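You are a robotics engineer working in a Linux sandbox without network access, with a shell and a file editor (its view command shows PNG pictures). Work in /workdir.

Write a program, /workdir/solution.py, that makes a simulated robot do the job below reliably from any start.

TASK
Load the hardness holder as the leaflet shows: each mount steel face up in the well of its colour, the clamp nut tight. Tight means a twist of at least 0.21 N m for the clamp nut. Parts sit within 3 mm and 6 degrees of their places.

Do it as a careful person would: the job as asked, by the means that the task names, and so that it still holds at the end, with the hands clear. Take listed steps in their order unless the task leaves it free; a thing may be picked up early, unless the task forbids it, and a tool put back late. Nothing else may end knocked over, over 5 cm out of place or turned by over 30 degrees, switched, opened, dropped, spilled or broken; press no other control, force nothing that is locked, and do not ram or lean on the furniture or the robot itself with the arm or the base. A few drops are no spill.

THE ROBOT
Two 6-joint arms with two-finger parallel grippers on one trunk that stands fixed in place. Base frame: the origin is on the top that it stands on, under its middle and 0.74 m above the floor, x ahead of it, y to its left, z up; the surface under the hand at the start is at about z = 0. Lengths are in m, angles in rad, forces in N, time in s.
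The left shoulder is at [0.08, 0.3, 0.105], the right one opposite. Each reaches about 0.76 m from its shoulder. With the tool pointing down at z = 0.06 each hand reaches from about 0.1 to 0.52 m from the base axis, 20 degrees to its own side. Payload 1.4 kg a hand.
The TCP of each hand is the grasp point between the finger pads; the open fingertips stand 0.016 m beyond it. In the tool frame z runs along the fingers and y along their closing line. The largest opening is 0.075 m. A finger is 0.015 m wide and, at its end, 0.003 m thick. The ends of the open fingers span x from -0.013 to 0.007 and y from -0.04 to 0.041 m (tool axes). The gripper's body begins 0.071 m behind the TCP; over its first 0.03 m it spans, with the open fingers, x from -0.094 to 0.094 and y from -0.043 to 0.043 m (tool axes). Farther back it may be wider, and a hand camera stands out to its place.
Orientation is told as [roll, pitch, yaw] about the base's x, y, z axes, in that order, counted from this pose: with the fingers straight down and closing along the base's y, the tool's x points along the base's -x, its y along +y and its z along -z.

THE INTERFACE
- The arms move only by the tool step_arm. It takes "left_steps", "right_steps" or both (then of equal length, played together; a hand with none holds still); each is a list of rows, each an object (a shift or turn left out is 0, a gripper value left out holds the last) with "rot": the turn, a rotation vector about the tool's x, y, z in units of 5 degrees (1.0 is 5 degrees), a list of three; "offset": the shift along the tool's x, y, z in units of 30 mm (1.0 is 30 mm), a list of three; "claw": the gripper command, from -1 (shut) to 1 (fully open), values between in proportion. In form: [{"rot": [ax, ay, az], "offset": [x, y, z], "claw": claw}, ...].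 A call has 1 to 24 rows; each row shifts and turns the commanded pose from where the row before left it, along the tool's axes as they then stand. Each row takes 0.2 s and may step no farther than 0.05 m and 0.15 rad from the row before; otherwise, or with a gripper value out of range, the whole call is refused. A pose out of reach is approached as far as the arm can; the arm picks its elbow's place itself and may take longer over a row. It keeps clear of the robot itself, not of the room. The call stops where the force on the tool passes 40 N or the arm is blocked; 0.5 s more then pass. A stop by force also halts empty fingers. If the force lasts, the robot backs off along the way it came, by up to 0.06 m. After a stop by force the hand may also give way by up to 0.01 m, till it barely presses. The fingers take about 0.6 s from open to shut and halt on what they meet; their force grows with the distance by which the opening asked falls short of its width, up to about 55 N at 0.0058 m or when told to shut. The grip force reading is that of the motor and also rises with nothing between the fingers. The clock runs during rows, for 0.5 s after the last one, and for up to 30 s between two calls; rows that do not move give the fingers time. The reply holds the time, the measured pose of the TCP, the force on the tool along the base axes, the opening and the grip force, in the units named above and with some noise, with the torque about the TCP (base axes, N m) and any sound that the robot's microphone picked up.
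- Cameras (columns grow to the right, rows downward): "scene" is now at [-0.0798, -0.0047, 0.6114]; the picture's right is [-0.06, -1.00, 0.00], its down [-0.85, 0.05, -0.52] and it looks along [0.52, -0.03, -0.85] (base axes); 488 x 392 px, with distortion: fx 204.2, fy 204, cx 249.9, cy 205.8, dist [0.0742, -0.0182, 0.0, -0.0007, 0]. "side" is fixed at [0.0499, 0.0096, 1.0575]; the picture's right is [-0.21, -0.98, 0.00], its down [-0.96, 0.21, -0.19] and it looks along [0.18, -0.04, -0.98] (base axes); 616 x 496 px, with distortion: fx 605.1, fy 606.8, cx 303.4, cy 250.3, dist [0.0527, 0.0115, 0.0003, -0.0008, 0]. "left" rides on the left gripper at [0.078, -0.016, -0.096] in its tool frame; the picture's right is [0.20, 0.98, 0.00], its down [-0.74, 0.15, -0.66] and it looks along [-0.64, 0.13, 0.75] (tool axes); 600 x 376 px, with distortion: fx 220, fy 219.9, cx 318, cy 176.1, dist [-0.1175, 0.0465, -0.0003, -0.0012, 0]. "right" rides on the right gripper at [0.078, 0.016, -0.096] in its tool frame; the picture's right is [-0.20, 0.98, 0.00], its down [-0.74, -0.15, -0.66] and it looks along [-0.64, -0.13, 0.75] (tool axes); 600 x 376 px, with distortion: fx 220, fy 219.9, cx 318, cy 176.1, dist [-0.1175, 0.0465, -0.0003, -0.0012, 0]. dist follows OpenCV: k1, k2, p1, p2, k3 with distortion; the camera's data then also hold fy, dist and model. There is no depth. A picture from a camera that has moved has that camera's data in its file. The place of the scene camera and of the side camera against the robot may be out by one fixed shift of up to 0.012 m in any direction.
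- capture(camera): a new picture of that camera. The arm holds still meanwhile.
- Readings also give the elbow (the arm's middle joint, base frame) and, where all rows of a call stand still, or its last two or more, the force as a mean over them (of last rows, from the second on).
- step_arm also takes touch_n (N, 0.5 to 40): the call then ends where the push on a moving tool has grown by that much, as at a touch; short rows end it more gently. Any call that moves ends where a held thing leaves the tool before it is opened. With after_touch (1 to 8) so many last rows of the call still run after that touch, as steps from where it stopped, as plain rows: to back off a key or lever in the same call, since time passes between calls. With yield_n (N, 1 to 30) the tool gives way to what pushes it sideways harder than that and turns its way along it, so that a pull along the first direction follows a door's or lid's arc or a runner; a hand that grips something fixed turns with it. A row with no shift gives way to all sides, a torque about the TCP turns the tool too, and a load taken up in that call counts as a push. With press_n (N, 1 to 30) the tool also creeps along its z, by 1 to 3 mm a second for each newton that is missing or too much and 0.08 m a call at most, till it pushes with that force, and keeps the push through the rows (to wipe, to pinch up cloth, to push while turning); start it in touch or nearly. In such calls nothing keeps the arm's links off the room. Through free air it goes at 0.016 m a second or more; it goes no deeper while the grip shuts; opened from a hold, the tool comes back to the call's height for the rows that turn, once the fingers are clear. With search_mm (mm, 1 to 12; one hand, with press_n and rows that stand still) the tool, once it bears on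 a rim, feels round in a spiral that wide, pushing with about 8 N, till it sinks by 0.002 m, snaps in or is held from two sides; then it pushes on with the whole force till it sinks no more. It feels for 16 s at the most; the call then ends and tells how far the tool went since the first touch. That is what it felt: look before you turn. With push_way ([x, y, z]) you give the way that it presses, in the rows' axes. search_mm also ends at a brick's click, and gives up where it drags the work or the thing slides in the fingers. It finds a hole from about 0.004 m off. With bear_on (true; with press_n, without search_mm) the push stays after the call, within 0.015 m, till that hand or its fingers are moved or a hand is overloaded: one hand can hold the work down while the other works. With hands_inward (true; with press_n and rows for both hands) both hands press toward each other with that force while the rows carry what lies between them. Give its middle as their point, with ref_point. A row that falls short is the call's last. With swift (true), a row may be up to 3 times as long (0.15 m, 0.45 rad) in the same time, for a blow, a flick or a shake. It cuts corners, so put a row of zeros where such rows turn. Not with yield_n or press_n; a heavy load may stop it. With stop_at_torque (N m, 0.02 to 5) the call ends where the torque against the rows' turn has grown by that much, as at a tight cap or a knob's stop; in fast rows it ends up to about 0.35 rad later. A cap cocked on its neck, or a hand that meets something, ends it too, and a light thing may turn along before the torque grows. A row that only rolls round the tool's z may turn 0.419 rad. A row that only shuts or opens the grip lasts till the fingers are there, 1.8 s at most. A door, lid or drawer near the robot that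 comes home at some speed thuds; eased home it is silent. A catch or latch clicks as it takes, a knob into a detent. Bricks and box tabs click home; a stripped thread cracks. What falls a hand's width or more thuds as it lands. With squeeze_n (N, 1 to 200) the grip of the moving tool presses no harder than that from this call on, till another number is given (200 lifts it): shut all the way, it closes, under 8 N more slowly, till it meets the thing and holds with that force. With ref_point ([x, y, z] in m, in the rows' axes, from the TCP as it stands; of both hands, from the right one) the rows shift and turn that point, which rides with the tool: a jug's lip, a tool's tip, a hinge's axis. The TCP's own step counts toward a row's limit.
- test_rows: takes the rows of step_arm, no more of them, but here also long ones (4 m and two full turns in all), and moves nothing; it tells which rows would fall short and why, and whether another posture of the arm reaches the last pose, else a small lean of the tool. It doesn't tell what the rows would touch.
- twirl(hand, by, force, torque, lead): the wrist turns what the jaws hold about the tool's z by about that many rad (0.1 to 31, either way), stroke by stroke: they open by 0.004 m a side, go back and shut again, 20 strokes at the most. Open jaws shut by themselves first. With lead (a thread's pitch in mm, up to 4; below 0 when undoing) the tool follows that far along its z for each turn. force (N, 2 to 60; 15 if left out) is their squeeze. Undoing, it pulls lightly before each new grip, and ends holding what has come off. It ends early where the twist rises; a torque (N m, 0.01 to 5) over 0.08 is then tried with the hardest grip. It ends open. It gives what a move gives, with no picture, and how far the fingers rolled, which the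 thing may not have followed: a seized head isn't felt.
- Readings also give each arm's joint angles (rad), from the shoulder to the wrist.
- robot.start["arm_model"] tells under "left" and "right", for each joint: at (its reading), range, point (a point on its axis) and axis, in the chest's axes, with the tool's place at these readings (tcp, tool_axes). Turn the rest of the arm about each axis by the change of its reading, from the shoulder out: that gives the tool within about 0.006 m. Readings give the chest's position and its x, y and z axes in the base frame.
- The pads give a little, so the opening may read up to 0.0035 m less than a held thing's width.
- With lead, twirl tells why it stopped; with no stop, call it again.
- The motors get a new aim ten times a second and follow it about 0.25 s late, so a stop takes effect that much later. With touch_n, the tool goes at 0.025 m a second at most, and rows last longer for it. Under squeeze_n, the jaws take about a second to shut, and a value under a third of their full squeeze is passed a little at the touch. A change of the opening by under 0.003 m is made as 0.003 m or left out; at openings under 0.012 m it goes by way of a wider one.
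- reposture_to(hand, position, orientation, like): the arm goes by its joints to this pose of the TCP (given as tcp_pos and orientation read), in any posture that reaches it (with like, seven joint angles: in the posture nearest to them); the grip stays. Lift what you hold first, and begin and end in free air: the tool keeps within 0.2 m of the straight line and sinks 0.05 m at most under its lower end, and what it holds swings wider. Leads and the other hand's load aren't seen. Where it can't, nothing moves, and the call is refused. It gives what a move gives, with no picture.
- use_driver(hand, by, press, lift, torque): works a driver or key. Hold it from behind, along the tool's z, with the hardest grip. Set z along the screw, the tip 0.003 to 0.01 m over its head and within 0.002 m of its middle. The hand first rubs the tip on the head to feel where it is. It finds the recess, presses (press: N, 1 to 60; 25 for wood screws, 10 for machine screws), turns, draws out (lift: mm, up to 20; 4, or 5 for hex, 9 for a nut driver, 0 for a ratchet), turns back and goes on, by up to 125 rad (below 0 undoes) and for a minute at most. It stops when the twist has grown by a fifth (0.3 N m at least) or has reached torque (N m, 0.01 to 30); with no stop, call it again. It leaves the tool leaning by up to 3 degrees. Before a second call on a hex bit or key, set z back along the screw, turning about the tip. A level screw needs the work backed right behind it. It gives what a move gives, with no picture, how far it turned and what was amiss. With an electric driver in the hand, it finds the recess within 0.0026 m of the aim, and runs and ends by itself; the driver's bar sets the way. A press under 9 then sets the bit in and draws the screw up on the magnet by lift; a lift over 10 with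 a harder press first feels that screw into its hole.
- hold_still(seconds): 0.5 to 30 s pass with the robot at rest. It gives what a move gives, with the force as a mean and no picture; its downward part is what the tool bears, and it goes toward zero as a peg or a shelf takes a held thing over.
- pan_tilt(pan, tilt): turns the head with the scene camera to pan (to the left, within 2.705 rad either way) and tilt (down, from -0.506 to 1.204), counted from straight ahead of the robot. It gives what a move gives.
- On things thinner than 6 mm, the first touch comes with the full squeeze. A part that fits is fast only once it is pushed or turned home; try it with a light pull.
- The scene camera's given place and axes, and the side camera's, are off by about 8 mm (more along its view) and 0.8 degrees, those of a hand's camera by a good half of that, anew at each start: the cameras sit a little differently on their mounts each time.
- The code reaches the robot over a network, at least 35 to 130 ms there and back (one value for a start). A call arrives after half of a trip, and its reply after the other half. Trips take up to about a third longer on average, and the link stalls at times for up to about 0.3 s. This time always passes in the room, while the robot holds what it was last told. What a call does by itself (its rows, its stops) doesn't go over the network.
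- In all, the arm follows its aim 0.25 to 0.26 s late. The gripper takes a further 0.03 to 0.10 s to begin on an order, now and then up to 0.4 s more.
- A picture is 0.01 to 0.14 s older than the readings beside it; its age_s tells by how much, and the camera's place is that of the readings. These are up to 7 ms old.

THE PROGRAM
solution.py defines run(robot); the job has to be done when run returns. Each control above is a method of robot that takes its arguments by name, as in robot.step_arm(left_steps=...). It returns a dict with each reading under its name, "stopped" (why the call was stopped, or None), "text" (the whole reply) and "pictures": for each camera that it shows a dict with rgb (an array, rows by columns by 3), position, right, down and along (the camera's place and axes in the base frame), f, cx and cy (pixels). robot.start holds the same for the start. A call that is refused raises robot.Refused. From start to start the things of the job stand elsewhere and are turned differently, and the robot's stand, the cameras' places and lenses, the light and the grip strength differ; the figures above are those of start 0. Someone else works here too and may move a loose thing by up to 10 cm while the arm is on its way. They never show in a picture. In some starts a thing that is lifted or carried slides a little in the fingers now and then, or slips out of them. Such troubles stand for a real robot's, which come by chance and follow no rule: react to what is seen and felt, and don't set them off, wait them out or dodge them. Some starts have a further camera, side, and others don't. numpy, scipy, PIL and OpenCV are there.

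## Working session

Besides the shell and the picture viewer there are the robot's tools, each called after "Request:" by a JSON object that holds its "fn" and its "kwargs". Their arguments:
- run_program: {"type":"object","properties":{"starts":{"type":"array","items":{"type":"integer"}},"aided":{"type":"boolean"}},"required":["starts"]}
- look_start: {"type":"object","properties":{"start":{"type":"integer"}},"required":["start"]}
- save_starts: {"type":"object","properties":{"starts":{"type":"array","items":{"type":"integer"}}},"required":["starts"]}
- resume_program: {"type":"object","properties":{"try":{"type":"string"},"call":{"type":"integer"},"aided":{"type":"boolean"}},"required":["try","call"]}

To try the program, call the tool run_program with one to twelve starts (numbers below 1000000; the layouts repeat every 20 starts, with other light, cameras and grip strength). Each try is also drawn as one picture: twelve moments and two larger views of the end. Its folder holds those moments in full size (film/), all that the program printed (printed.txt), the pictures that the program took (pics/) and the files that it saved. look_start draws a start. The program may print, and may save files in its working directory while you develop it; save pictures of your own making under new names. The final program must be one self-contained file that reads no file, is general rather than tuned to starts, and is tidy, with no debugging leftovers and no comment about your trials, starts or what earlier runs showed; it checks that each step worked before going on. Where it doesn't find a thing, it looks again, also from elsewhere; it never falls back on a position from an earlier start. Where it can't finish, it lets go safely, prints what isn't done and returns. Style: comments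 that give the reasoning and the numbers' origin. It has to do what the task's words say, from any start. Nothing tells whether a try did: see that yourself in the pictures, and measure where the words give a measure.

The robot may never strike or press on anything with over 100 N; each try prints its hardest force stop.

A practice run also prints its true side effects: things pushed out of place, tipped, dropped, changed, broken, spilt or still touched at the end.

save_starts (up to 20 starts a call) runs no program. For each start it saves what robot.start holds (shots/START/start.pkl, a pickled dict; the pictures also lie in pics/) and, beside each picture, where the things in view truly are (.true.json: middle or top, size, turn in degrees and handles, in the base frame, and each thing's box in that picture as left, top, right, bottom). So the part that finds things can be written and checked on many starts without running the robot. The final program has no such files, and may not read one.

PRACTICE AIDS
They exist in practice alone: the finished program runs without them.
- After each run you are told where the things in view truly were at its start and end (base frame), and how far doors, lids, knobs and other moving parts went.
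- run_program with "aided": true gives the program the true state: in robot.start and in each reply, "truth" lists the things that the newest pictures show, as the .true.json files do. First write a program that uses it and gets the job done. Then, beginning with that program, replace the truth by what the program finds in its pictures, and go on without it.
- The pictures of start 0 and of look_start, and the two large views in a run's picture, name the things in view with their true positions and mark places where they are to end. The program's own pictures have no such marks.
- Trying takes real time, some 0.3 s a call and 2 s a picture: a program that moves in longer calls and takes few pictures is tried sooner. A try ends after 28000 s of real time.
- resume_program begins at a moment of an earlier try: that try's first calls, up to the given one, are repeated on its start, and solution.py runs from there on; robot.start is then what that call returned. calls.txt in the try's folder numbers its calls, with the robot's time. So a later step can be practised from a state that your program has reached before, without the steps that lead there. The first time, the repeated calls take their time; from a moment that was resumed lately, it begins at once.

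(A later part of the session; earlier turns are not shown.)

```bash
cd /workdir; cat src/a_geom.py src/b_vision.py src/c_world.py
```

```text
"""Load the hardness holder as its leaflet shows.

Order of work: six mounts, two guide pins, window cover, washer, clamp nut.

The arms are soft and their readings are off by degrees, so nothing is done on readings alone.
Each hand camera is calibrated against its own fingers, and every picture is matched against the
known edges of the holder and its board. That keeps an error model of each arm up to date, and a
part, the fingers and the part's seat are always measured in one and the same picture.

Unless said otherwise, lengths are in m and poses are in the holder's frame: origin on the table
under the stud, x towards the leaflet, z up. Sizes of things were measured in camera pictures.
"""
import contextlib
import functools
import itertools

import cv2
import numpy as np
from scipy.spatial.transform import Rotation

# ------------------------------------------------------------------------------------------------
# Geometry and kinematics
# ------------------------------------------------------------------------------------------------

UP = np.array([0., 0., 1.])
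DOWN = np.diag([-1., 1., -1.])      # tool axes with the fingers down and closing along y
SIDE = {'left': 1, 'right': -1}

# The chain of robot.start['arm_model'], written as six turns about coordinate axes, each followed
# by a link. The limits are the model's ranges in these angles, less a margin for the joints' lag.
JOINT_AXES = (2, 1, 1, 1, 0, 2)
LINKS = np.array([[.02, 0, 0], [0, 0, .264], [.245, 0, .06], [0, 0, -.074], [0, 0, 0],
                  [-.044, 0, -.1663]])
JOINT_LOW = np.array([-2.3, -1.47, -1.48, -3.04, -1.47, -2.0])
JOINT_HIGH = np.array([2.3, 1.99, 1.0, -.085, 1.47, 2.0])


def unit(v):
    return v / (np.linalg.norm(v, axis=-1, keepdims=True) + 1e-12)


def wrap(angle, period=2 * np.pi):
    return (angle + period / 2) % period - period / 2


def turn(axis, angle):
    """Rotation matrices about a coordinate axis, for any array of angles."""
    c, s = np.cos(angle), np.sin(angle)
    i, j = (axis + 1) % 3, (axis + 2) % 3
    R = np.zeros(np.shape(angle) + (3, 3))
    R[..., axis, axis] = 1
    R[..., i, i], R[..., i, j], R[..., j, i], R[..., j, j] = c, -s, s, c
    return R


def rotation(vector):
    return cv2.Rodrigues(np.array(vector, float))[0]


def rotation_vector(R):
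    return Rotation.from_matrix(R).as_rotvec()


def apply(R, v):
    return np.einsum('...ij,...j->...i', R, v)


def transposed(R):
    return np.swapaxes(R, -1, -2)


def tilt(R):
    """Angle between the z axis of these frames and the vertical."""
    return np.arccos(np.clip(R[..., 2, 2], -1, 1))


def spin(R):
    """Their turn about the vertical, once they are tipped upright."""
    return np.arctan2(R[..., 1, 0] - R[..., 0, 1], R[..., 0, 0] + R[..., 1, 1])


def tipped_to(axis):
    """The smallest rotation that takes the vertical to this axis."""
    across = np.cross(UP, axis) + [1e-9, 0, 0]
    return rotation(unit(across) * np.arccos(np.clip(axis[2], -1, 1)))


def chain(q):
    """Tool pose, joint places and joint axes from the arm's shoulder, for arrays of postures."""
    p, R, places, axes = np.zeros(q.shape[:-1] + (3,)), np.eye(3), [], []
    for j, axis in enumerate(JOINT_AXES):
        R = R @ turn(axis, q[..., j])
        places.append(p)
        axes.append(R[..., axis])
        p = p + R @ LINKS[j]
    return p, R @ DOWN, np.stack(places, -2), np.stack(axes, -2)


def inverse(p, R):
    """Elbow-up joint angles for tool poses, and how far (m) each lies inside the arm's reach."""
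    wrist = p - R @ DOWN @ LINKS[5]
    swing = np.arctan2(wrist[..., 1], wrist[..., 0])
    M = turn(2, -swing) @ R @ DOWN
    pitch = np.arctan2(M[..., 0, 2], M[..., 2, 2])
    u = np.hypot(wrist[..., 0], wrist[..., 1]) - LINKS[0, 0] - LINKS[3, 2] * np.sin(pitch)
    v = wrist[..., 2] - LINKS[3, 2] * np.cos(pitch)
    upper, fore, d = LINKS[1, 2], np.linalg.norm(LINKS[2]), np.hypot(u, v)
    lift = np.arctan2(u, v) - np.arccos(np.clip(
        (upper ** 2 + d ** 2 - fore ** 2) / (2 * upper * d), -1, 1))
    elbow = np.arccos(np.clip((d ** 2 - upper ** 2 - fore ** 2) / (2 * upper * fore), -1, 1)) \
        - np.arctan2(LINKS[2, 0], LINKS[2, 2])
    q = np.stack([swing, lift, elbow, pitch - lift - elbow,
                  -np.arcsin(np.clip(M[..., 1, 2], -1, 1)),
                  np.arctan2(M[..., 1, 0], M[..., 1, 1])], -1)
    return q, upper + fore - d


def joint_margin(q):
    return np.minimum(q - JOINT_LOW, JOINT_HIGH - q).min(-1)


def gravity_torques(q):
    """Rough joint loads (N m); they only give the shape of the links' sag, whose size is fitted."""
    _, R, places, axes = chain(q)
    centres = [(places[..., j, :] + places[..., j + 1, :]) / 2 for j in (1, 2, 3)]
    centres += [places[..., 4, :] + depth * R[..., 2] for depth in (.02, .07)]
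    torques = np.zeros(q.shape)
    for link, (centre, mass) in enumerate(zip(centres, (1.3, 1.0, .4, .35, .6)), 2):
        arm = centre[..., None, :] - places[..., :link, :]
        torques[..., :link] += 9.81 * mass * (axes[..., :link, 1] * arm[..., 0]
                                              - axes[..., :link, 0] * arm[..., 1])
    return torques


# ------------------------------------------------------------------------------------------------
# Fitting known edges to pictures
# ------------------------------------------------------------------------------------------------
# An edge model is an array of rows: point (3), tangent (3), and the colour step (3) that is met on
# crossing from the tangent's left to its right as the camera sees it. A step of zero means "any".

ANY = (0, 0, 0)


def arc(centre, radius, angles, step=ANY):
    c, s = np.cos(angles), np.sin(angles)
    return np.c_[centre + radius * np.c_[c, s, 0 * c], -s, c, 0 * c, np.tile(step, (len(c), 1))]


def circle(centre, radius, count, step=ANY):
    return arc(centre, radius, np.arange(count) * 2 * np.pi / count, step)


def line(a, b, count, step=ANY, ends=(.05, .95)):
    along = np.subtract(b, a)
    return np.c_[a + np.linspace(*ends, count)[:, None] * along,
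                 np.tile([*unit(along), *step], (count, 1))]


def moved(edges, p, R):
    return np.c_[edges[:, :3] @ R.T + p, edges[:, 3:6] @ R.T, edges[:, 6:]]


class View:
    """A picture with its lens, its camera's pose (p, R) and a mask of what the gripper hides."""

    def __init__(self, picture):
        self.image = cv2.GaussianBlur(picture['rgb'].astype(np.float32), (0, 0), .7)
        self.size = np.array(self.image.shape[1::-1])
        self.focal = np.array([picture['f'], picture.get('fy', picture['f'])], float)
        self.centre = np.array([picture['cx'], picture['cy']], float)
        self.dist = np.array(picture.get('dist', np.zeros(5)), float)
        self.p = np.array(picture['position'], float)
        axes = np.array([picture['right'], picture['down'], picture['along']]).T
        self.R = Rotation.from_matrix(axes).as_matrix()
        self.mask = np.zeros(self.image.shape[:2], np.uint8)

    def project(self, points):
        local = (points - self.p) @ self.R
        xy = np.clip(local[..., :2] / np.maximum(local[..., 2:], 1e-3), -3, 3)
        x, y = xy[..., 0], xy[..., 1]
        k1, k2, p1, p2, k3 = self.dist
        r2 = x * x + y * y
        radial = 1 + r2 * (k1 + r2 * (k2 + r2 * k3))
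        return self.centre + self.focal * np.stack(
            [x * radial + 2 * p1 * x * y + p2 * (r2 + 2 * x * x),
             y * radial + p1 * (r2 + 2 * y * y) + 2 * p2 * x * y], -1)

    def sample(self, pixels, image=None):
        pixels = np.clip(pixels, -9, 9999).astype(np.float32)
        return cv2.remap(self.image if image is None else image, pixels[..., 0], pixels[..., 1],
                         cv2.INTER_LINEAR, borderMode=cv2.BORDER_REPLICATE)

    def shows(self, points, border=3):
        """Which points lie in the picture and not behind the gripper."""
        pixels = self.project(points)
        inside = ((pixels > border) & (pixels < self.size - 1 - border)).all(-1)
        inside &= (points - self.p) @ self.R[:, 2] > .02
        column, row = np.moveaxis(np.clip(pixels + .5, 0, self.size - 1).astype(int), -1, 0)
        return inside & (self.mask[row, column] == 0)

    def normals(self, edges):
        pixels = self.project(edges[:, :3])
        along = unit(self.project(edges[:, :3] + 1e-4 * edges[:, 3:6]) - pixels)
        return pixels, np.c_[-along[:, 1], along[:, 0]]

    def plan_view(self, low, high, z, pitch):
        """The picture redrawn on the level plane z: the grid's points and their colours."""
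        x, y = np.meshgrid(*[np.arange(a, b, pitch) for a, b in zip(low, high)], indexing='ij')
        points = np.stack([x, y, np.full(x.shape, z)], -1)
        return points, self.sample(self.project(points))

    def find_edges(self, pixels, normals, steps, reach):
        """Offset (px) along each normal to the likeliest edge within reach, and its strength."""
        offsets = np.arange(-reach - 1, reach + 1.01, .5)
        strips = self.sample(pixels[:, None] + offsets[:, None] * normals[:, None])
        change = strips[:, 2:] - strips[:, :-2]
        slope = np.where(steps.any(1)[:, None], np.einsum('ijk,ik->ij', change, unit(steps)),
                         np.linalg.norm(change, axis=2))
        before, here, after = slope[:, :-2], slope[:, 1:-1], slope[:, 2:]
        offsets = offsets[2:-2]
        merit = ((here >= before) & (here > after) & (here > 0)) * np.sqrt(np.abs(here)) \
            * np.exp(-.5 * (offsets / reach) ** 2)
        best = np.arange(len(pixels)), merit.argmax(1)
        a, b, c = before[best], here[best], after[best]
        peak = offsets[best[1]] + .25 * np.clip((a - c) / (a - 2 * b + c - 1e-6), -1, 1)
        return peak, np.where(merit.max(1) > 0, b, 0)


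class Fit:
    """Robust Gauss-Newton fit of an edge model to a picture.

    model(z) gives the edges for parameters z, which are scaled to a unit normal prior; it may move
    the view's camera as well. usable(points) tells which points can be seen. The search narrows
    through the given reaches (px). Afterwards `support` is the share of usable points that lie on
    an edge, and the camera stands where model(self.z) puts it.
    """

    def __init__(self, view, model, count, reaches, usable=None, start=None):
        self.z = np.zeros(count) if start is None else start
        self.information, self.support, self.used = np.eye(count), 0., 0
        for reach in reaches:
            edges = model(self.z)
            seen = (usable or view.shows)(edges[:, :3])
            self.used, self.in_view = seen.sum(), seen.mean()
            if self.used < 6:
                self.support = 0.
                return
            pixels, normals = view.normals(edges[seen])
            offset, strength = view.find_edges(pixels, normals, edges[seen, 6:], reach)
            J = np.stack([((view.project(model(self.z + 1e-3 * e)[seen, :3]) - pixels)
                           * normals).sum(1) * 1e3 for e in np.eye(count)], 1)
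            # Picture grain makes steps of up to about 3 grey levels a pixel; 10 is a clear edge.
            trust = (strength > 3) * strength ** 2 / (strength ** 2 + 100)
            change = np.zeros(count)
            for scale in reach * np.array([.6, .4, .25, .25]):
                miss = offset - J @ change
                weight = trust / (1 + (miss / scale) ** 2) ** 2
                self.information = J.T @ (J * weight[:, None]) + np.eye(count)
                change += np.linalg.solve(self.information,
                                          J.T @ (weight * miss) - change - self.z)
            self.z = self.z + change
            self.support = np.mean(np.exp(-.5 * ((offset - J @ change) / .8) ** 2)
                                   * np.clip((strength - 2) / 5, 0, 1))
        model(self.z)


# ------------------------------------------------------------------------------------------------
# The holder, its board and the parts
# ------------------------------------------------------------------------------------------------

# Boxes as (low x, low y, high x, high y, top).
BOARD = (-.0898, -.33, .1595, .33, .010)
PLATE = (-.08, -.085, .08, .085, .030)
# Upright cylinders as (x, y, radius, top): the stud, two empty pin stands and the washer's stand.
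STUD = (0., 0., .005, .079)
STANDS = [(.085, .14, .0108, .0205), (.085, .20, .0108, .0205), (-.05, .265, .0108, .018)]
WELL_CIRCLE, RING_INNER, RING_OUTER = .054, .0162, .0216
PIN_CIRCLE, PIN_HOLE = .066, .0065
FLOOR = .022        # of the wells and of the pins' holes
COVER_SEAT = FLOOR + .020       # the cover lies on the mounts
# The wells' colours (RGB), counter-clockwise from 30 degrees.
COLOURS = {'green': (60, 160, 90), 'blue': (70, 120, 200), 'yellow': (240, 200, 60),
           'white': (240, 240, 240), 'black': (40, 40, 40), 'red': (210, 70, 70)}
WELLS = {name: turn(2, np.radians(30 + 60 * k)) @ [WELL_CIRCLE, 0, PLATE[4]]
         for k, name in enumerate(COLOURS)}
PIN_HOLES = [np.array([x, 0, PLATE[4]]) for x in (PIN_CIRCLE, -PIN_CIRCLE)]
PLATE_GREY = 80
COVER_RADIUS, COVER_PLATE, WINDOW, BORE = .078, .005, .0127, .0056
# Each kind of part as cylinders on one axis, the widest first: middle, radius and height.
SOLIDS = {'mount': [(0, .015, .020)], 'pin': [(0, .006, .034)], 'washer': [(0, .0146, .004)],
          'cover': [(-.0075, COVER_RADIUS, COVER_PLATE), (0, .018, .020)],
          'nut': [(.0025, .0175, .011), (0, .011, .016)]}
BRIGHT_RINGS = [name for name in COLOURS if name != 'black']


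def fixture_edges(eye):
    """The edges of holder and board that stand out cleanly when seen from this place."""
    edges = []
    for name in BRIGHT_RINGS:
        step = np.subtract(COLOURS[name], PLATE_GREY)
        edges += [circle(WELLS[name], RING_OUTER, 40, -step),
                  circle(WELLS[name], RING_INNER, 28, step)]
    # Only edges that fall away from the camera: at the others a side face and its shadow blur
    # together. The board is grey and the table is brown, hence a step from blue to red.
    for (x0, y0, x1, y1, top), step, spacing in ((PLATE, ANY, .006), (BOARD, (1, 0, -1), .007)):
        corners = np.array([[x1, y1, top], [x0, y1, top], [x0, y0, top], [x1, y0, top]])
        for a, b in zip(corners, np.roll(corners, -1, 0)):
            if unit(np.cross(b - a, UP)) @ (eye - a) < -.005:
                edges.append(line(a, b, int(np.linalg.norm(b - a) / spacing), step))
    for x, y, radius, top in STANDS[:2]:
        away = np.arctan2(y - eye[1], x - eye[0])
        edges.append(arc([x, y, top], radius, away + np.linspace(-1.3, 1.3, 10), (-1, -1, -1)))
    return np.vstack(edges)


def inside(box, xy, margin=0.):
    return ((xy[..., :2] > np.subtract(box[:2], margin))
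            & (xy[..., :2] < np.add(box[2:4], margin))).all(-1)


def ground(xy):
    """Height of the plate, the board or the table at these places."""
    return np.where(inside(PLATE, xy), PLATE[4], np.where(inside(BOARD, xy), BOARD[4], 0.))


def behind_cylinder(eye, points, centre, axis, radius, height):
    """Which points a cylinder hides from the eye."""
    start, rays = eye - centre, points - eye
    rise = rays @ axis
    caps = (np.array([[-.5], [.5]]) * height - start @ axis) / np.where(rise == 0, 1e-9, rise)
    enter, leave = np.maximum(caps.min(0), 0), np.minimum(caps.max(0), .995)
    start, rays = start - (start @ axis) * axis, rays - rise[:, None] * axis
    nearest = np.clip(-(rays @ start) / ((rays ** 2).sum(1) + 1e-12), enter, leave)
    return (enter < leave) & (np.linalg.norm(start + nearest[:, None] * rays, axis=1) < radius)


def behind_plate(eye, points):
    low, high = np.array([*PLATE[:2], 0]), np.array([*PLATE[2:4], PLATE[4] - .001])
    faces = (np.array([low, high])[:, None] - eye) / (points - eye + 1e-12)
    return faces.min(0).max(1) < np.minimum(faces.max(0).min(1), .99)


class Part:
    """A loose part. Its pose (p, R) has p in its middle and z along its axis; None if unknown."""

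    def __init__(self, name, kind, colour):
        self.name, self.kind, self.colour, self.solids = name, kind, colour, SOLIDS[kind]
        # The radius by which it is gripped, and its whole height.
        self.radius = self.solids[kind == 'cover'][1]
        self.height = self.solids[-1][2]
        self.p = np.zeros(3)
        self.forget()

    def forget(self):
        self.last_seen, self.p, self.R = self.p, None, None
        self.seated = self.ill_held = False
        self.confirmed = False  # by a second sighting, or by the fingers
        self.steel = None       # 'seen' or 'inferred' once z is known to be a mount's steel face
        self.quality, self.doubts = 0., 0   # of the sighting behind the pose; misses since then
        self.failed = []        # the moves that did not get hold of it where it is now

    def rise(self, R):
        """Height of its middle over its lowest point."""
        cosine = R[..., 2, 2]
        return np.max([radius * np.sqrt(np.maximum(1 - cosine ** 2, 0)) - middle * cosine
                       + height / 2 * np.abs(cosine) for middle, radius, height in self.solids], 0)


class World:
    """What is known of the parts, and the two questions asked of it: hidden? and how clear?"""

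    def __init__(self):
        self.mounts = [Part(name + ' mount', 'mount', name) for name in COLOURS]
        self.pins = [Part(name + ' guide pin', 'pin', 'brass') for name in ('first', 'second')]
        self.cover = Part('window cover', 'cover', 'white')
        self.washer = Part('washer', 'washer', 'brass')
        self.nut = Part('clamp nut', 'nut', 'black')
        self.parts = self.mounts + self.pins + [self.cover, self.washer, self.nut]
        self.posts = [STUD] + STANDS
        self.mirages = []       # sightings that came to nothing when looked at from near by

    def missing(self):
        return [part for part in self.parts if part.p is None]

    def loose(self):
        return [part for part in self.parts if not part.seated]

    def dismiss(self, part, p):
        """What was taken for the part at p was something else."""
        self.mirages.append(((part.kind, part.colour), p))
        if part.p is not None:
            part.forget()

    def cylinders(self, but=()):
        """Middle, axis, radius and height of everything round."""
        for x, y, radius, top in self.posts:
            yield np.array([x, y, top / 2]), UP, radius, top
        for part in self.parts:
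            if part.p is not None and part not in but:
                for z, radius, height in part.solids:
                    yield part.p + z * part.R[:, 2], part.R[:, 2], radius, height

    def hidden(self, eye, points, but=()):
        hidden = behind_plate(eye, points)
        for centre, axis, radius, height in self.cylinders(but):
            # A point on the cylinder's own rim is not behind it.
            own = np.linalg.norm(np.cross(points - centre, axis), axis=1) - radius
            own = (np.abs(own) < 3e-4) & (np.abs((points - centre) @ axis) < height / 2 + 3e-4)
            hidden |= behind_cylinder(eye, points, centre, axis, radius + .0015, height) & ~own
        return hidden

    def drop(self, part):
        """How far a part can be lowered before it meets something."""
        tops = [centre[2] + max(radius * np.hypot(*axis[:2]), height / 2)
                for centre, axis, radius, height in self.cylinders([part])
                if np.linalg.norm((centre - part.p)[:2]) < radius + part.solids[0][1]]
        return part.p[2] - part.rise(part.R) - max([ground(part.p), *tops])

    def clearance(self, points, but=()):
        """Distance of points from the nearest thing, below zero inside it.

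        Height counts double: it is held more surely than place, and a touch from above is mild.
        """
        def gap(aside, above):
            return np.where((aside > 0) & (above > 0), np.hypot(aside, 2 * above),
                            np.maximum(aside, 2 * above))

        x, y, z = np.moveaxis(points, -1, 0)
        # The leaflet stands 2 cm or more behind the board and leans back by 27 degrees.
        clear = np.minimum(2 * z, BOARD[2] + .02 + .5 * z - x)
        for x0, y0, x1, y1, top in (BOARD, PLATE):
            aside = np.maximum(np.maximum(x0 - x, x - x1), np.maximum(y0 - y, y - y1))
            clear = np.minimum(clear, gap(aside, z - top))
        for centre, axis, radius, height in self.cylinders(but):
            offset = points - centre
            along = offset @ axis
            aside = np.sqrt(np.maximum((offset ** 2).sum(-1) - along ** 2, 0)) - radius
            if abs(axis[2]) > .98:
                clear = np.minimum(clear, gap(aside, offset[..., 2] - height / 2))
            else:
                clear = np.minimum(clear, np.maximum(aside, np.abs(along) - height / 2))
        return clear


def over_clutter(points):
    """Height of points over the steep heaps of cloth that may lie 5 cm off the board's ends."""
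    beyond = np.abs(points[..., 1]) - BOARD[3] - .045
    return points[..., 2] - np.minimum(6 * beyond, np.where(points[..., 1] > 0, .15, .06))


def behind_clutter(eye, points):
    """Which points such a heap may hide from an eye that looks in over it."""
    dips = [over_clutter(points + share * (eye - points)) < 0 for share in np.arange(.1, 1, .1)]
    return np.any(dips, 0) & (np.abs(eye[..., 1]) > np.abs(points[..., 1]))


def find_rings(view, low, high, yaws, slack):
    """Look for the five bright rings in their pattern, over the given stretch of the table.

    Each ring may lie up to `slack` grid steps off its place in the pattern. Gives the rings'
    middles, the pattern's turn and a merit from 0 to 1.
    """
    pitch = .002
    points, image = view.plan_view(low, high, PLATE[4], pitch)
    radius = np.hypot(*np.mgrid[-13:14, -13:14]) * pitch
    off = np.abs(radius - (RING_INNER + RING_OUTER) / 2)
    band, beside = off < .0025, (off > .004) & (off < .008)
    ringness = cv2.filter2D(image, -1, (band / band.sum() - beside / beside.sum()))
    ringness *= view.shows(points)[..., None]
    maps = []
    for name in BRIGHT_RINGS:
        # Only the part of the response that has the ring's own colour counts.
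        own = ringness @ unit(np.subtract(COLOURS[name], PLATE_GREY))
        own = np.maximum(own - np.sqrt(np.maximum((ringness ** 2).sum(-1) - own ** 2, 0)), 0)
        maps.append((own / (own + 20)).astype(np.float32))
    window = np.ones((2 * slack + 1,) * 2)
    loose = [cv2.dilate(m, window) for m in maps]
    best = (-1,)
    for yaw in yaws:
        shifts = [np.round((turn(2, yaw) @ WELLS[name])[:2] / pitch).astype(int)
                  for name in BRIGHT_RINGS]
        total = np.mean([np.roll(m, -shift, (0, 1)) for m, shift in zip(loose, shifts)], 0)
        if total.max() > best[0]:
            best = total.max(), yaw, np.add(np.unravel_index(total.argmax(), total.shape), shifts)
    merit, yaw, cells = best
    middles = []
    for m, cell in zip(maps, cells):
        near = (cell + np.argwhere(window) - slack) % m.shape
        middles.append(points[tuple(near[m[tuple(near.T)].argmax()])])
    return np.array(middles), yaw, merit


def locate_holder(picture):
    """The holder's place and turn in the robot's frame from a scene picture, or None."""
    view = View(picture)
    middles, yaw, merit = find_rings(view, (.05, -.5), (.65, .5), np.radians(range(0, 360, 3)), 1)
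    if merit < .25:
        return None
    pattern = np.array([WELLS[name] for name in BRIGHT_RINGS])
    origin = (middles - pattern @ turn(2, yaw).T).mean(0)
    edges = fixture_edges(turn(2, -yaw) @ (view.p - origin))

    def pose(z):
        return origin + [.005 * z[0], .005 * z[1], 0], turn(2, yaw + .05 * z[2])

    return pose(Fit(view, lambda z: moved(edges, *pose(z)), 3, (4, 3, 2, 2)).z)
```

```bash
cd /workdir; cat src/d_arm.py
```

```text
# ------------------------------------------------------------------------------------------------
# An arm that knows where its fingers truly are
# ------------------------------------------------------------------------------------------------

WIDEST = .075
PINCH = np.array([0, 0, .011])      # the spot on the pads that is to meet a part
# The right hand's camera as specified (columns: right, down, along); the left is its mirror image.
CAMERA_PLACE = np.array([.078, .016, -.096])
CAMERA_AXES = np.array([[-.2030, .9792, 0], [-.7386, -.1530, -.6566], [-.6429, -.1332, .7543]]).T
# Corners of the two fingers, as x, y outwards from the pad, z. In order: tip, two kinks and root
# of the outer front edge; both ends of the back edge; both ends of the inner front edge.
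FINGERS = 1e-3 * np.array([
    [[6.5, 2.4, 14.6], [6.7, 7.3, -13.7], [6.7, 24.7, -55.5], [8.4, 23.6, -62.1],
     [-10.3, -.3, 8.3], [-48., 1.4, -41.6], [6.3, -.7, 11.8], [6.1, 3.5, -62.1]],
    [[6.6, 2.5, 14.6], [6.6, 7.4, -13.2], [6.2, 23.2, -50.2], [4.7, 24.8, -62.9],
     [-6.9, -.1, 12.], [-51.3, 2.2, -38.1], [4.5, .4, 15.], [5.5, 4.5, -62.]]])
# The finger's cross-sections for clearance, as z, back x, thickness.
FINGER_SECTIONS = 1e-3 * np.array([[15, -5, 3], [8, -10, 4], [0, -16, 5], [-10, -24, 7],
                                   [-20, -32, 10], [-31, -40, 15], [-42, -49, 20], [-60, -52, 25]])
# The hand as balls (x, y, z, radius), sized to agree with what test_rows calls meeting the body.
HAND_BALLS = np.array([[0, .03, 0, .011], [0, -.03, 0, .011], [-.02, .04, -.05, .026],
                       [-.02, -.04, -.05, .026], [-.038, .029, -.085, .058],
                       [-.038, -.029, -.085, .058], [.07, 0, -.11, .033], [-.044, 0, -.166, .035],
                       [-.044, 0, -.24, .055]])

# A joint stays behind its aim by about this much (rad) when moving up or down; refined as it moves.
JOINT_LAG = 1e-3 * np.array([[7, 20, 21, 24, 19, 15], [-7, -24, -21, -25, -19, -15]])
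BACKLASH = .0022
# The unknowns of an arm's error model and their spread: joint zeros, sag per load at joints 2 to 5,
# shift of the base, shift and turn of the tool, and a rest that changes from posture to posture.
ZEROS, SAG, BASE, TOOL, TOOL_TURN, REST = (
    slice(*ends) for ends in itertools.pairwise((0, 6, 10, 13, 16, 19, 25)))
ERROR_SPREAD = 1e-3 * np.array([20, 25, 25, 50, 50, 50, 1.5, 3, 8, 8, 10, 10, 5, 1, 1, 1, 5, 5, 5,
                                2, 3, 3, 6, 6, 6])
USUAL_SAG = 1e-3 * np.array([1, 3, 12, 12])


class Interrupted(Exception):
    """A move ended early, so the step that it belonged to has to begin again."""


@functools.lru_cache(64)
def gripper_points(gap):
    """Points on the fingers, and on the body and the camera behind them, in the tool's frame."""
    fingers = [(x, side * (gap / 2 + out), z) for z, back, thick in FINGER_SECTIONS
               for side in (1, -1) for x, out in [(.007, 0), (back, 0)]
               + [(x, thick) for x in np.linspace(.007, back, 2 + int(-back / .012))]]
    body = [(x, y, z) for x, wide in ((-.094, .043), (-.045, .062), (0, .062), (.045, .043),
                                      (.094, .043))
            for y in (-wide, 0, wide) for z in (-.071, -.11)]
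    return np.array(fingers), np.array(body)


def as_rows(p, R):
    """The rows of step_arm that lead through these poses."""
    shifts = apply(transposed(R[:-1]), p[1:] - p[:-1]) / .03
    turns = rotation_vector(transposed(R[:-1]) @ R[1:]) / np.radians(5)
    return [{'offset': shift.tolist(), 'rot': rot.tolist()} for shift, rot in zip(shifts, turns)]


class Arm:
    """One arm with its gripper and camera. Postures q are joint readings; poses are true ones."""

    def __init__(self, robot, hand, world, origin, heading):
        self.robot, self.hand, self.world, self.side = robot, hand, world, SIDE[hand]
        self.shoulder = np.array([.06, .3 * self.side, .105])    # in the robot's frame
        self.heading, self.foot = heading.T, heading.T @ (self.shoulder - origin)
        self.lag, self.play, self.q = JOINT_LAG.copy(), np.zeros(6), None
        self.read(robot.start)
        self.aim, self.in_step = self.q.copy(), True    # the commanded posture, and if it is sure
        self.barred = []                    # postures that the robot has refused
        self.held = self.grip = None        # the part in the fingers and its pose in the tool
        self.anchored = False
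        # The readings are nearly right in the start posture, whatever the joints' zeros are.
        tip, _, places, axes = chain(self.q)
        spread = np.diag(ERROR_SPREAD)
        spread[BASE, ZEROS] = -self.heading @ np.cross(axes, tip - places).T * ERROR_SPREAD[ZEROS]
        self.errors, self.covariance = np.zeros(len(spread)), spread @ spread.T
        self.errors[SAG] = USUAL_SAG
        self.errors[BASE] = self.heading @ tip + self.foot - self.pose()[0]
        self.q_seen = self.q
        mirror = np.diag([1, -self.side, 1])
        self.camera_place = mirror @ CAMERA_PLACE
        self.camera_axes = Rotation.from_matrix(
            mirror @ CAMERA_AXES @ np.diag([-self.side, 1, 1])).as_matrix()
        # A picture tells where the tool was read when it was taken, through the nominal mount.
        view, (tip, R) = View(robot.start['pictures'][hand]), chain(self.q)[:2]
        self.nominal = (self.camera_place, view.R.T @ R,
                        view.p - R @ self.camera_place - tip - self.shoulder)

    # -- the error model --

    def read(self, reply):
        def reading(name):
            return np.array(reply[self.hand + '_' + name], float)

        self.note(reading('tcp_pos'),
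                  Rotation.from_euler('xyz', reading('orientation')).as_matrix() @ DOWN)
        self.gap, self.reply = float(reading('finger_gap')), reply
        self.force, self.torque = reading('contact_force'), reading('torque')

    def note(self, p, R):
        """Take in a reading of the tool's pose, given in the robot's frame."""
        q = inverse(p - self.shoulder, R)[0]
        if self.q is not None:
            self.play = np.clip(self.play + (q - self.q) / BACKLASH, -1, 1)
        self.q = q

    def offsets(self, errors, torques, play):
        """True joint angles less their readings."""
        return (errors[ZEROS] + errors[REST] + np.r_[0, errors[SAG], 0] * torques
                - BACKLASH * play)

    def pose(self, q=None, errors=None, torques=None):
        """The tool's true pose, now or in other postures."""
        q, play = (self.q, self.play) if q is None else (q, 0)
        errors = self.errors if errors is None else errors
        torques = gravity_torques(q) if torques is None else torques
        p, R = chain(q + self.offsets(errors, torques, play))[:2]
        return ((p + R @ errors[TOOL]) @ self.heading.T + self.foot + errors[BASE],
                self.heading @ R @ rotation(errors[TOOL_TURN]))

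    def solve(self, p, R):
        """Postures for true tool poses, and how far (about rad) each keeps from the limits."""
        R = self.heading.T @ R @ rotation(-self.errors[TOOL_TURN])
        p = (p - self.foot - self.errors[BASE]) @ self.heading - R @ self.errors[TOOL]
        q, spare = inverse(p, R)
        q = q - self.offsets(self.errors, gravity_torques(q), 0)
        return q, np.minimum(joint_margin(q), 20 * (spare - .006))

    # -- seeing --

    def finger_corners(self):
        return (FINGERS + [0, self.gap / 2, 0]) * [[[1, -self.side, 1]], [[1, self.side, 1]]]

    def calibrate_camera(self, picture):
        """Find how the camera sits on the gripper, from the outline of the open fingers."""
        view = View(picture)
        edges = np.vstack([line(corners[a], corners[b], count, ends=ends)
                           for corners in self.finger_corners()
                           for a, b, count, ends in ((1, 0, 8, (.05, .9)), (2, 1, 10, (.1, .9)),
                                                     (3, 2, 3, (.2, .8)), (4, 5, 14, (.05, .9)),
                                                     (6, 4, 3, (.15, .85)))])
        view.p, view.R = self.camera_place, self.camera_axes
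        # The mount is off by up to 12 mm, which is many pixels so near: try all shifts first.
        shifts = np.array(list(itertools.product(np.arange(-.014, .0141, .002), repeat=3)))
        pixels, normals = view.project(edges[:, :3] - shifts[:, None]), view.normals(edges)[1]
        soft = cv2.GaussianBlur(view.image, (0, 0), 1.2)
        slope = np.linalg.norm(view.sample(pixels + normals, soft)
                               - view.sample(pixels - normals, soft), axis=-1)
        shift = shifts[(slope / (slope + 12)).mean(1).argmax()]

        def model(z):
            view.p = self.camera_place + .005 * z[:3]
            view.R = self.camera_axes @ rotation(.005 * z[3:])
            return edges

        Fit(view, model, 6, (4, 3, 2, 2), start=np.r_[shift / .005, 0, 0, 0])
        self.camera_place, self.camera_axes = view.p, view.R

    def mask_gripper(self, view):
        view.p, view.R = self.camera_place, self.camera_axes
        for corners in self.finger_corners():
            back_root = corners[5] * [1, 1, 0] + [0, 0, -.07]
            for faces in (corners[[0, 1, 4, 5, 6, 7]], [*corners[[1, 2, 3, 5, 7]], back_root]):
                outline = cv2.convexHull(view.project(np.array(faces)).round().astype(np.int32))
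                cv2.fillConvexPoly(view.mask, outline, 1)
        view.mask[int(view.project(np.array([-.05, 0, -.045]))[1]):] = 1
        view.mask = cv2.dilate(view.mask, np.ones((7, 7)))

    def look(self):
        """Take a picture, and let holder and board in it correct the arm's error model."""
        view = View(self.robot.capture(camera=self.hand)['pictures'][self.hand])
        place, axes, shift = self.nominal
        self.note(view.p - view.R @ axes @ place - shift, view.R @ axes)
        self.mask_gripper(view)
        # The rest error is forgotten over a move of about 0.3 rad, and a little at every picture.
        fade = np.ones(len(self.errors))
        fade[REST] = .9 * np.exp(-np.linalg.norm(self.q - self.q_seen) / .3)
        self.errors, self.q_seen = self.errors * fade, self.q
        self.covariance = (self.covariance * np.outer(fade, fade)
                           + np.diag((1 - fade ** 2 + 1e-5) * ERROR_SPREAD ** 2))
        spread, torques = np.linalg.cholesky(self.covariance), gravity_torques(self.q)

        def place_camera(z):
            p, R = self.pose(errors=self.errors + spread @ z, torques=torques)
            view.p, view.R = p + R @ self.camera_place, R @ self.camera_axes

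        def model(z):
            place_camera(z)
            return edges

        def usable(points):
            near = np.linalg.norm(points - view.p, axis=1) < .5
            hidden = self.world.hidden(view.p, points)
            if cover.seated:
                hidden &= (points[:, 2] < COVER_SEAT - .001) | self.world.hidden(view.p, points, [cover])
            return view.shows(points) & near & ~hidden

        start, reaches = np.zeros(len(spread)), (5, 3, 2, 2)
        place_camera(start)
        self.carry_along()
        edges, cover = fixture_edges(view.p), self.world.cover
        if cover.seated:        # it hides the rings, but stud and pins hold it to about 0.5 mm
            edges = np.vstack([edges, moved(outline(cover, cover.R.T @ (view.p - cover.p)),
                                            cover.p, cover.R)])
        if not self.anchored:
            start, reaches = self.first_guess(view, place_camera), (8, 6, 4, 3, 2, 2)
        fit = Fit(view, model, len(spread), reaches, usable, start)
        if fit.support < .75:       # near things may lie further off than the search has reached
            wide = Fit(view, model, len(spread), (16, 11, 7, 4, 3, 2, 2), usable, start)
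            fit = wide if wide.support > fit.support + .05 else fit
        view.trusted = fit.support > .45 and fit.used > (30 if self.anchored else 200)
        view.fit = fit  #D
        if view.trusted:
            self.errors = self.errors + spread @ fit.z
            self.covariance = spread @ np.linalg.solve(fit.information, spread.T)
            self.anchored = True
        place_camera(np.zeros(len(spread)))
        self.carry_along()
        return view

    def first_guess(self, view, place_camera):
        """At first the camera may be off by 7 degrees: start from the pattern of the rings."""
        middles = find_rings(view, (-.16, -.16), (.16, .16), np.radians(range(-12, 13, 3)), 3)[0]
        pixels = view.project(middles)
        pattern = np.array([WELLS[name] for name in BRIGHT_RINGS])

        def miss(z):
            place_camera(z)
            return (view.project(pattern) - pixels).ravel() / 2     # good to about 2 px

        z = np.zeros(len(self.errors))
        for _ in range(5):
            now = miss(z)
            J = np.stack([(miss(z + 1e-3 * e) - now) * 1e3 for e in np.eye(len(z))], 1)
            z = z - np.linalg.solve(J.T @ J + np.eye(len(z)), J.T @ now + z)
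        return z

    def carry_along(self):
        if self.held:
            p, R = self.pose()
            self.held.p, self.held.R = p + R @ self.grip[0], R @ self.grip[1]

    # -- moving --

    def rows_to(self, aim, stride):
        """Rows that take the commanded pose to this posture, straight in the joints."""
        for count in itertools.count(1):
            rows = as_rows(*chain(np.linspace(self.aim, aim, count + 1))[:2])
            if all(.03 * np.linalg.norm(row['offset']) < stride
                   and np.radians(5) * np.linalg.norm(row['rot']) < .145 for row in rows):
                self.aim = aim
                return rows

    def send(self, rows, gap=None, **options):
        if gap is not None:
            rows = [dict(row, claw=float(np.clip(2 * gap / WIDEST - 1, -1, 1))) for row in rows]
        for first in range(0, len(rows), 24):
            reply = self.robot.step_arm(**{self.hand + '_steps': rows[first:first + 24]}, **options)
            self.read(reply)
            self.carry_along()
            if self.held and self.gap < 2 * self.held.radius - .008:
                self.held.forget()
                self.held, self.aim, self.in_step = None, self.q, False
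                raise Interrupted('a part has slipped out of the fingers')
            if reply['stopped'] or 'out of reach' in reply['text']:
                self.aim, self.in_step = self.q, False
                if not reply['stopped']:
                    self.barred.append(self.q)
                raise Interrupted(reply['stopped'] or 'out of reach')

    def follow(self, postures, stride=.035, gap=None, free=True, rest=2):
        """Go through these postures, leading each joint by what friction will hold it back.

        `stride` is the longest row, which sets the speed. In `free` air the lags are learnt anew.
        """
        rows, q, lead = [], self.q, self.aim - self.q
        travelled = np.zeros(6)
        for posture in postures:
            step = posture - q
            moving = np.abs(step) > .0012
            new_lead = np.where(moving, np.where(step > 0, self.lag[0], self.lag[1]), lead)
            # Wind the joints up first, so that they all set off together.
            if np.abs(new_lead - lead).max() > .01:
                rows += self.rows_to(q + lead + .9 * (new_lead - lead), .045)
            q, lead = np.where(moving, posture, q), new_lead
            travelled = np.where(moving, step + travelled * (travelled * step > 0), travelled)
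            rows += self.rows_to(q + lead, stride)
        self.send(rows + [{}] * rest, gap)
        if free:
            for j in np.flatnonzero(np.abs(travelled) > .003):
                way = int(travelled[j] < 0)
                seen = np.clip(self.aim[j] - self.q[j] - JOINT_LAG[way, j], -.02, .02)
                self.lag[way, j] += .6 * (JOINT_LAG[way, j] + seen - self.lag[way, j])

    def glide(self, p, R, **options):
        """Move the tool to a pose near by, along a straight line."""
        p0, R0 = self.pose()
        count = 1 + int(np.linalg.norm(p - p0) / .03)
        turned = rotation_vector(R0.T @ R)
        shares = np.arange(1, count + 1) / count
        q = self.solve(p0 + shares[:, None] * (p - p0),
                       R0 @ Rotation.from_rotvec(shares[:, None] * turned).as_matrix())[0]
        self.follow(self.past_backlash(q), **options)

    def past_backlash(self, q):
        """The readings at which the links truly stand as in these postures, coming from here."""
        q = q + BACKLASH * np.clip((q - self.q) / BACKLASH + self.play, -1, 1)
        return np.clip(q, JOINT_LOW, JOINT_HIGH)

    def roll(self, angle):
        """Turn the commanded pose about the tool's z, which leaves the joints' leads as they are."""
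        p, R = chain(self.aim)[:2]
        self.send(self.rows_to(inverse(p, R @ turn(2, angle))[0], .045) + [{}] * 3)

    def set_fingers(self, gap, **options):
        self.send([{}] * 3, gap, **options)

    def own_clearance(self, q):
        """Roughly how far postures keep the hand from the robot, which refuses to touch itself."""
        p, R, places, _ = chain(q)
        balls = p[..., None, :] + HAND_BALLS[:, :3] @ transposed(R) + self.shoulder
        other = self.shoulder * [1, -1, 1]
        rods = [(self.shoulder * [1, 1, 0], self.shoulder, .044), (other - UP, other + UP, .06),
                (places[..., 1:2, :] + self.shoulder, places[..., 2:3, :] + self.shoulder, .038),
                ([-.03, 0, 0], [-.03, 0, .055], .065), ([-.03, 0, 0], [-.1, 0, .6], .05)]
        clear = np.inf
        for a, b, radius in rods:
            along, offset = np.subtract(b, a), balls - a
            share = np.clip((offset * along).sum(-1) / (along ** 2).sum(-1), 0, 1)
            clear = np.minimum(clear, np.linalg.norm(offset - share[..., None] * along, axis=-1)
                               - radius - HAND_BALLS[:, 3])
        clear = clear.min(-1)
        for barred in self.barred:
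            clear = np.minimum(clear, .12 * np.linalg.norm(q - barred, axis=-1) - .026)
        return clear

    def clearances(self, q, gap, but=(), load=None):
        """For postures, the room of the fingers and of the rest of the hand; then over the cloth.

        `load` gives further points that ride with the tool, and `but` names parts to leave out.
        """
        p, R = self.pose(q)
        fingers, body = gripper_points(gap)
        if load is not None:
            body = np.vstack([body, load])
        fingers, body = (p[..., None, :] + points @ transposed(R) for points in (fingers, body))
        return ([self.world.clearance(points, but).min(-1) for points in (fingers, body)],
                [over_clutter(points).min(-1) for points in (fingers, body)])

    def allows(self, postures):
        """Ask the robot about a way that comes near its own body."""
        way = np.vstack([self.aim, postures])
        samples = np.vstack([np.linspace(a, b, 24 // len(postures) + 1)[1:]
                             for a, b in zip(way, way[1:])])
        if self.own_clearance(samples).min() > .04:
            return True
        rows = as_rows(*chain(np.vstack([self.aim, samples]))[:2])
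        return 'fall short' not in self.robot.test_rows(**{self.hand + '_steps': rows})['text']

    def resync(self):
        """Name the commanded pose outright. Rows are relative, so the count of it can go astray.

        It does after a stop, also one of the other arm; the lags then take up part of the error.
        """
        self.lag -= (self.lag - JOINT_LAG).mean(0)
        p, R = self.pose()
        aim = np.clip(self.solve(p + .005 * UP, R)[0], JOINT_LOW, JOINT_HIGH)
        p, R = chain(aim)[:2]
        # If that is refused, the measured pose is the best guess.
        with contextlib.suppress(self.robot.Refused):
            self.read(self.robot.reposture_to(
                hand=self.hand, position=list(p + self.shoulder),
                orientation=list(Rotation.from_matrix(R @ DOWN).as_euler('xyz')),
                like=list(self.reply[self.hand + '_joint angles'])))
            self.aim = aim
        self.in_step = True

    def load(self):
        """Points on the rim of the held part, in the tool's frame."""
        if not self.held:
            return None
        rims = [circle([0, 0, z - height / 2], radius, 8 if radius < .02 else 24)
                for z, radius, height in self.held.solids]
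        return moved(np.vstack(rims), *self.grip)[:, :3]

    def travel(self, *descent, gap=None, beyond=()):
        """Go up, across at the lowest height that is clear, and down through the given postures.

        The robot has to allow the postures `beyond` as well, which are to follow.
        """
        p, R = self.pose(np.array([self.q, descent[0]]))
        load, wide = self.load(), max(self.gap, gap or 0)
        hand = np.vstack([*gripper_points(wide)] + ([load] if self.held else []))
        bottom = (p[:, None] + hand @ transposed(R))[..., 2].min(1)
        ways = []
        # 55 mm passes over a standing pin even where nobody knew of one. Swinging out by way of a
        # wider circle keeps the turning hand off the arm's own foot.
        for out, level in itertools.product((0, .06, .12), (.055, .075, .095, .12, .15, .18)):
            lifted = p + np.maximum(level - bottom, 0)[:, None] * UP
            start, end = self.solve(lifted, R)[0]
            wider = self.solve(lifted + out * unit((p - self.foot) * [1, 1, 0]), R)[0]
            way = np.clip([start, *wider[:2 * (out > 0)], end], JOINT_LOW, JOINT_HIGH)
            samples = np.vstack([np.linspace(a, b, 14) for a, b in zip(way, way[1:])])
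            room, clutter = self.clearances(samples, wide, [self.held], load)
            clear = np.min([*room, *np.add(clutter, .02), self.own_clearance(samples)], 0)
            # The ends are given, so their want of room counts only by its share of the way.
            cramped = np.maximum(.025 - clear, 0)
            ways.append((cramped.max() + cramped.mean() + .03 * level + .03 * out, way))
            if not cramped.any():
                break
        for _, way in sorted(ways, key=lambda entry: entry[0])[:6]:
            if self.allows([*way, *descent, *beyond]):
                return self.follow([*way, *descent], stride=.03 if self.held else .045, gap=gap)
        self.barred.append([*descent, *beyond][-1])
        raise Interrupted('the robot would meet itself')
```

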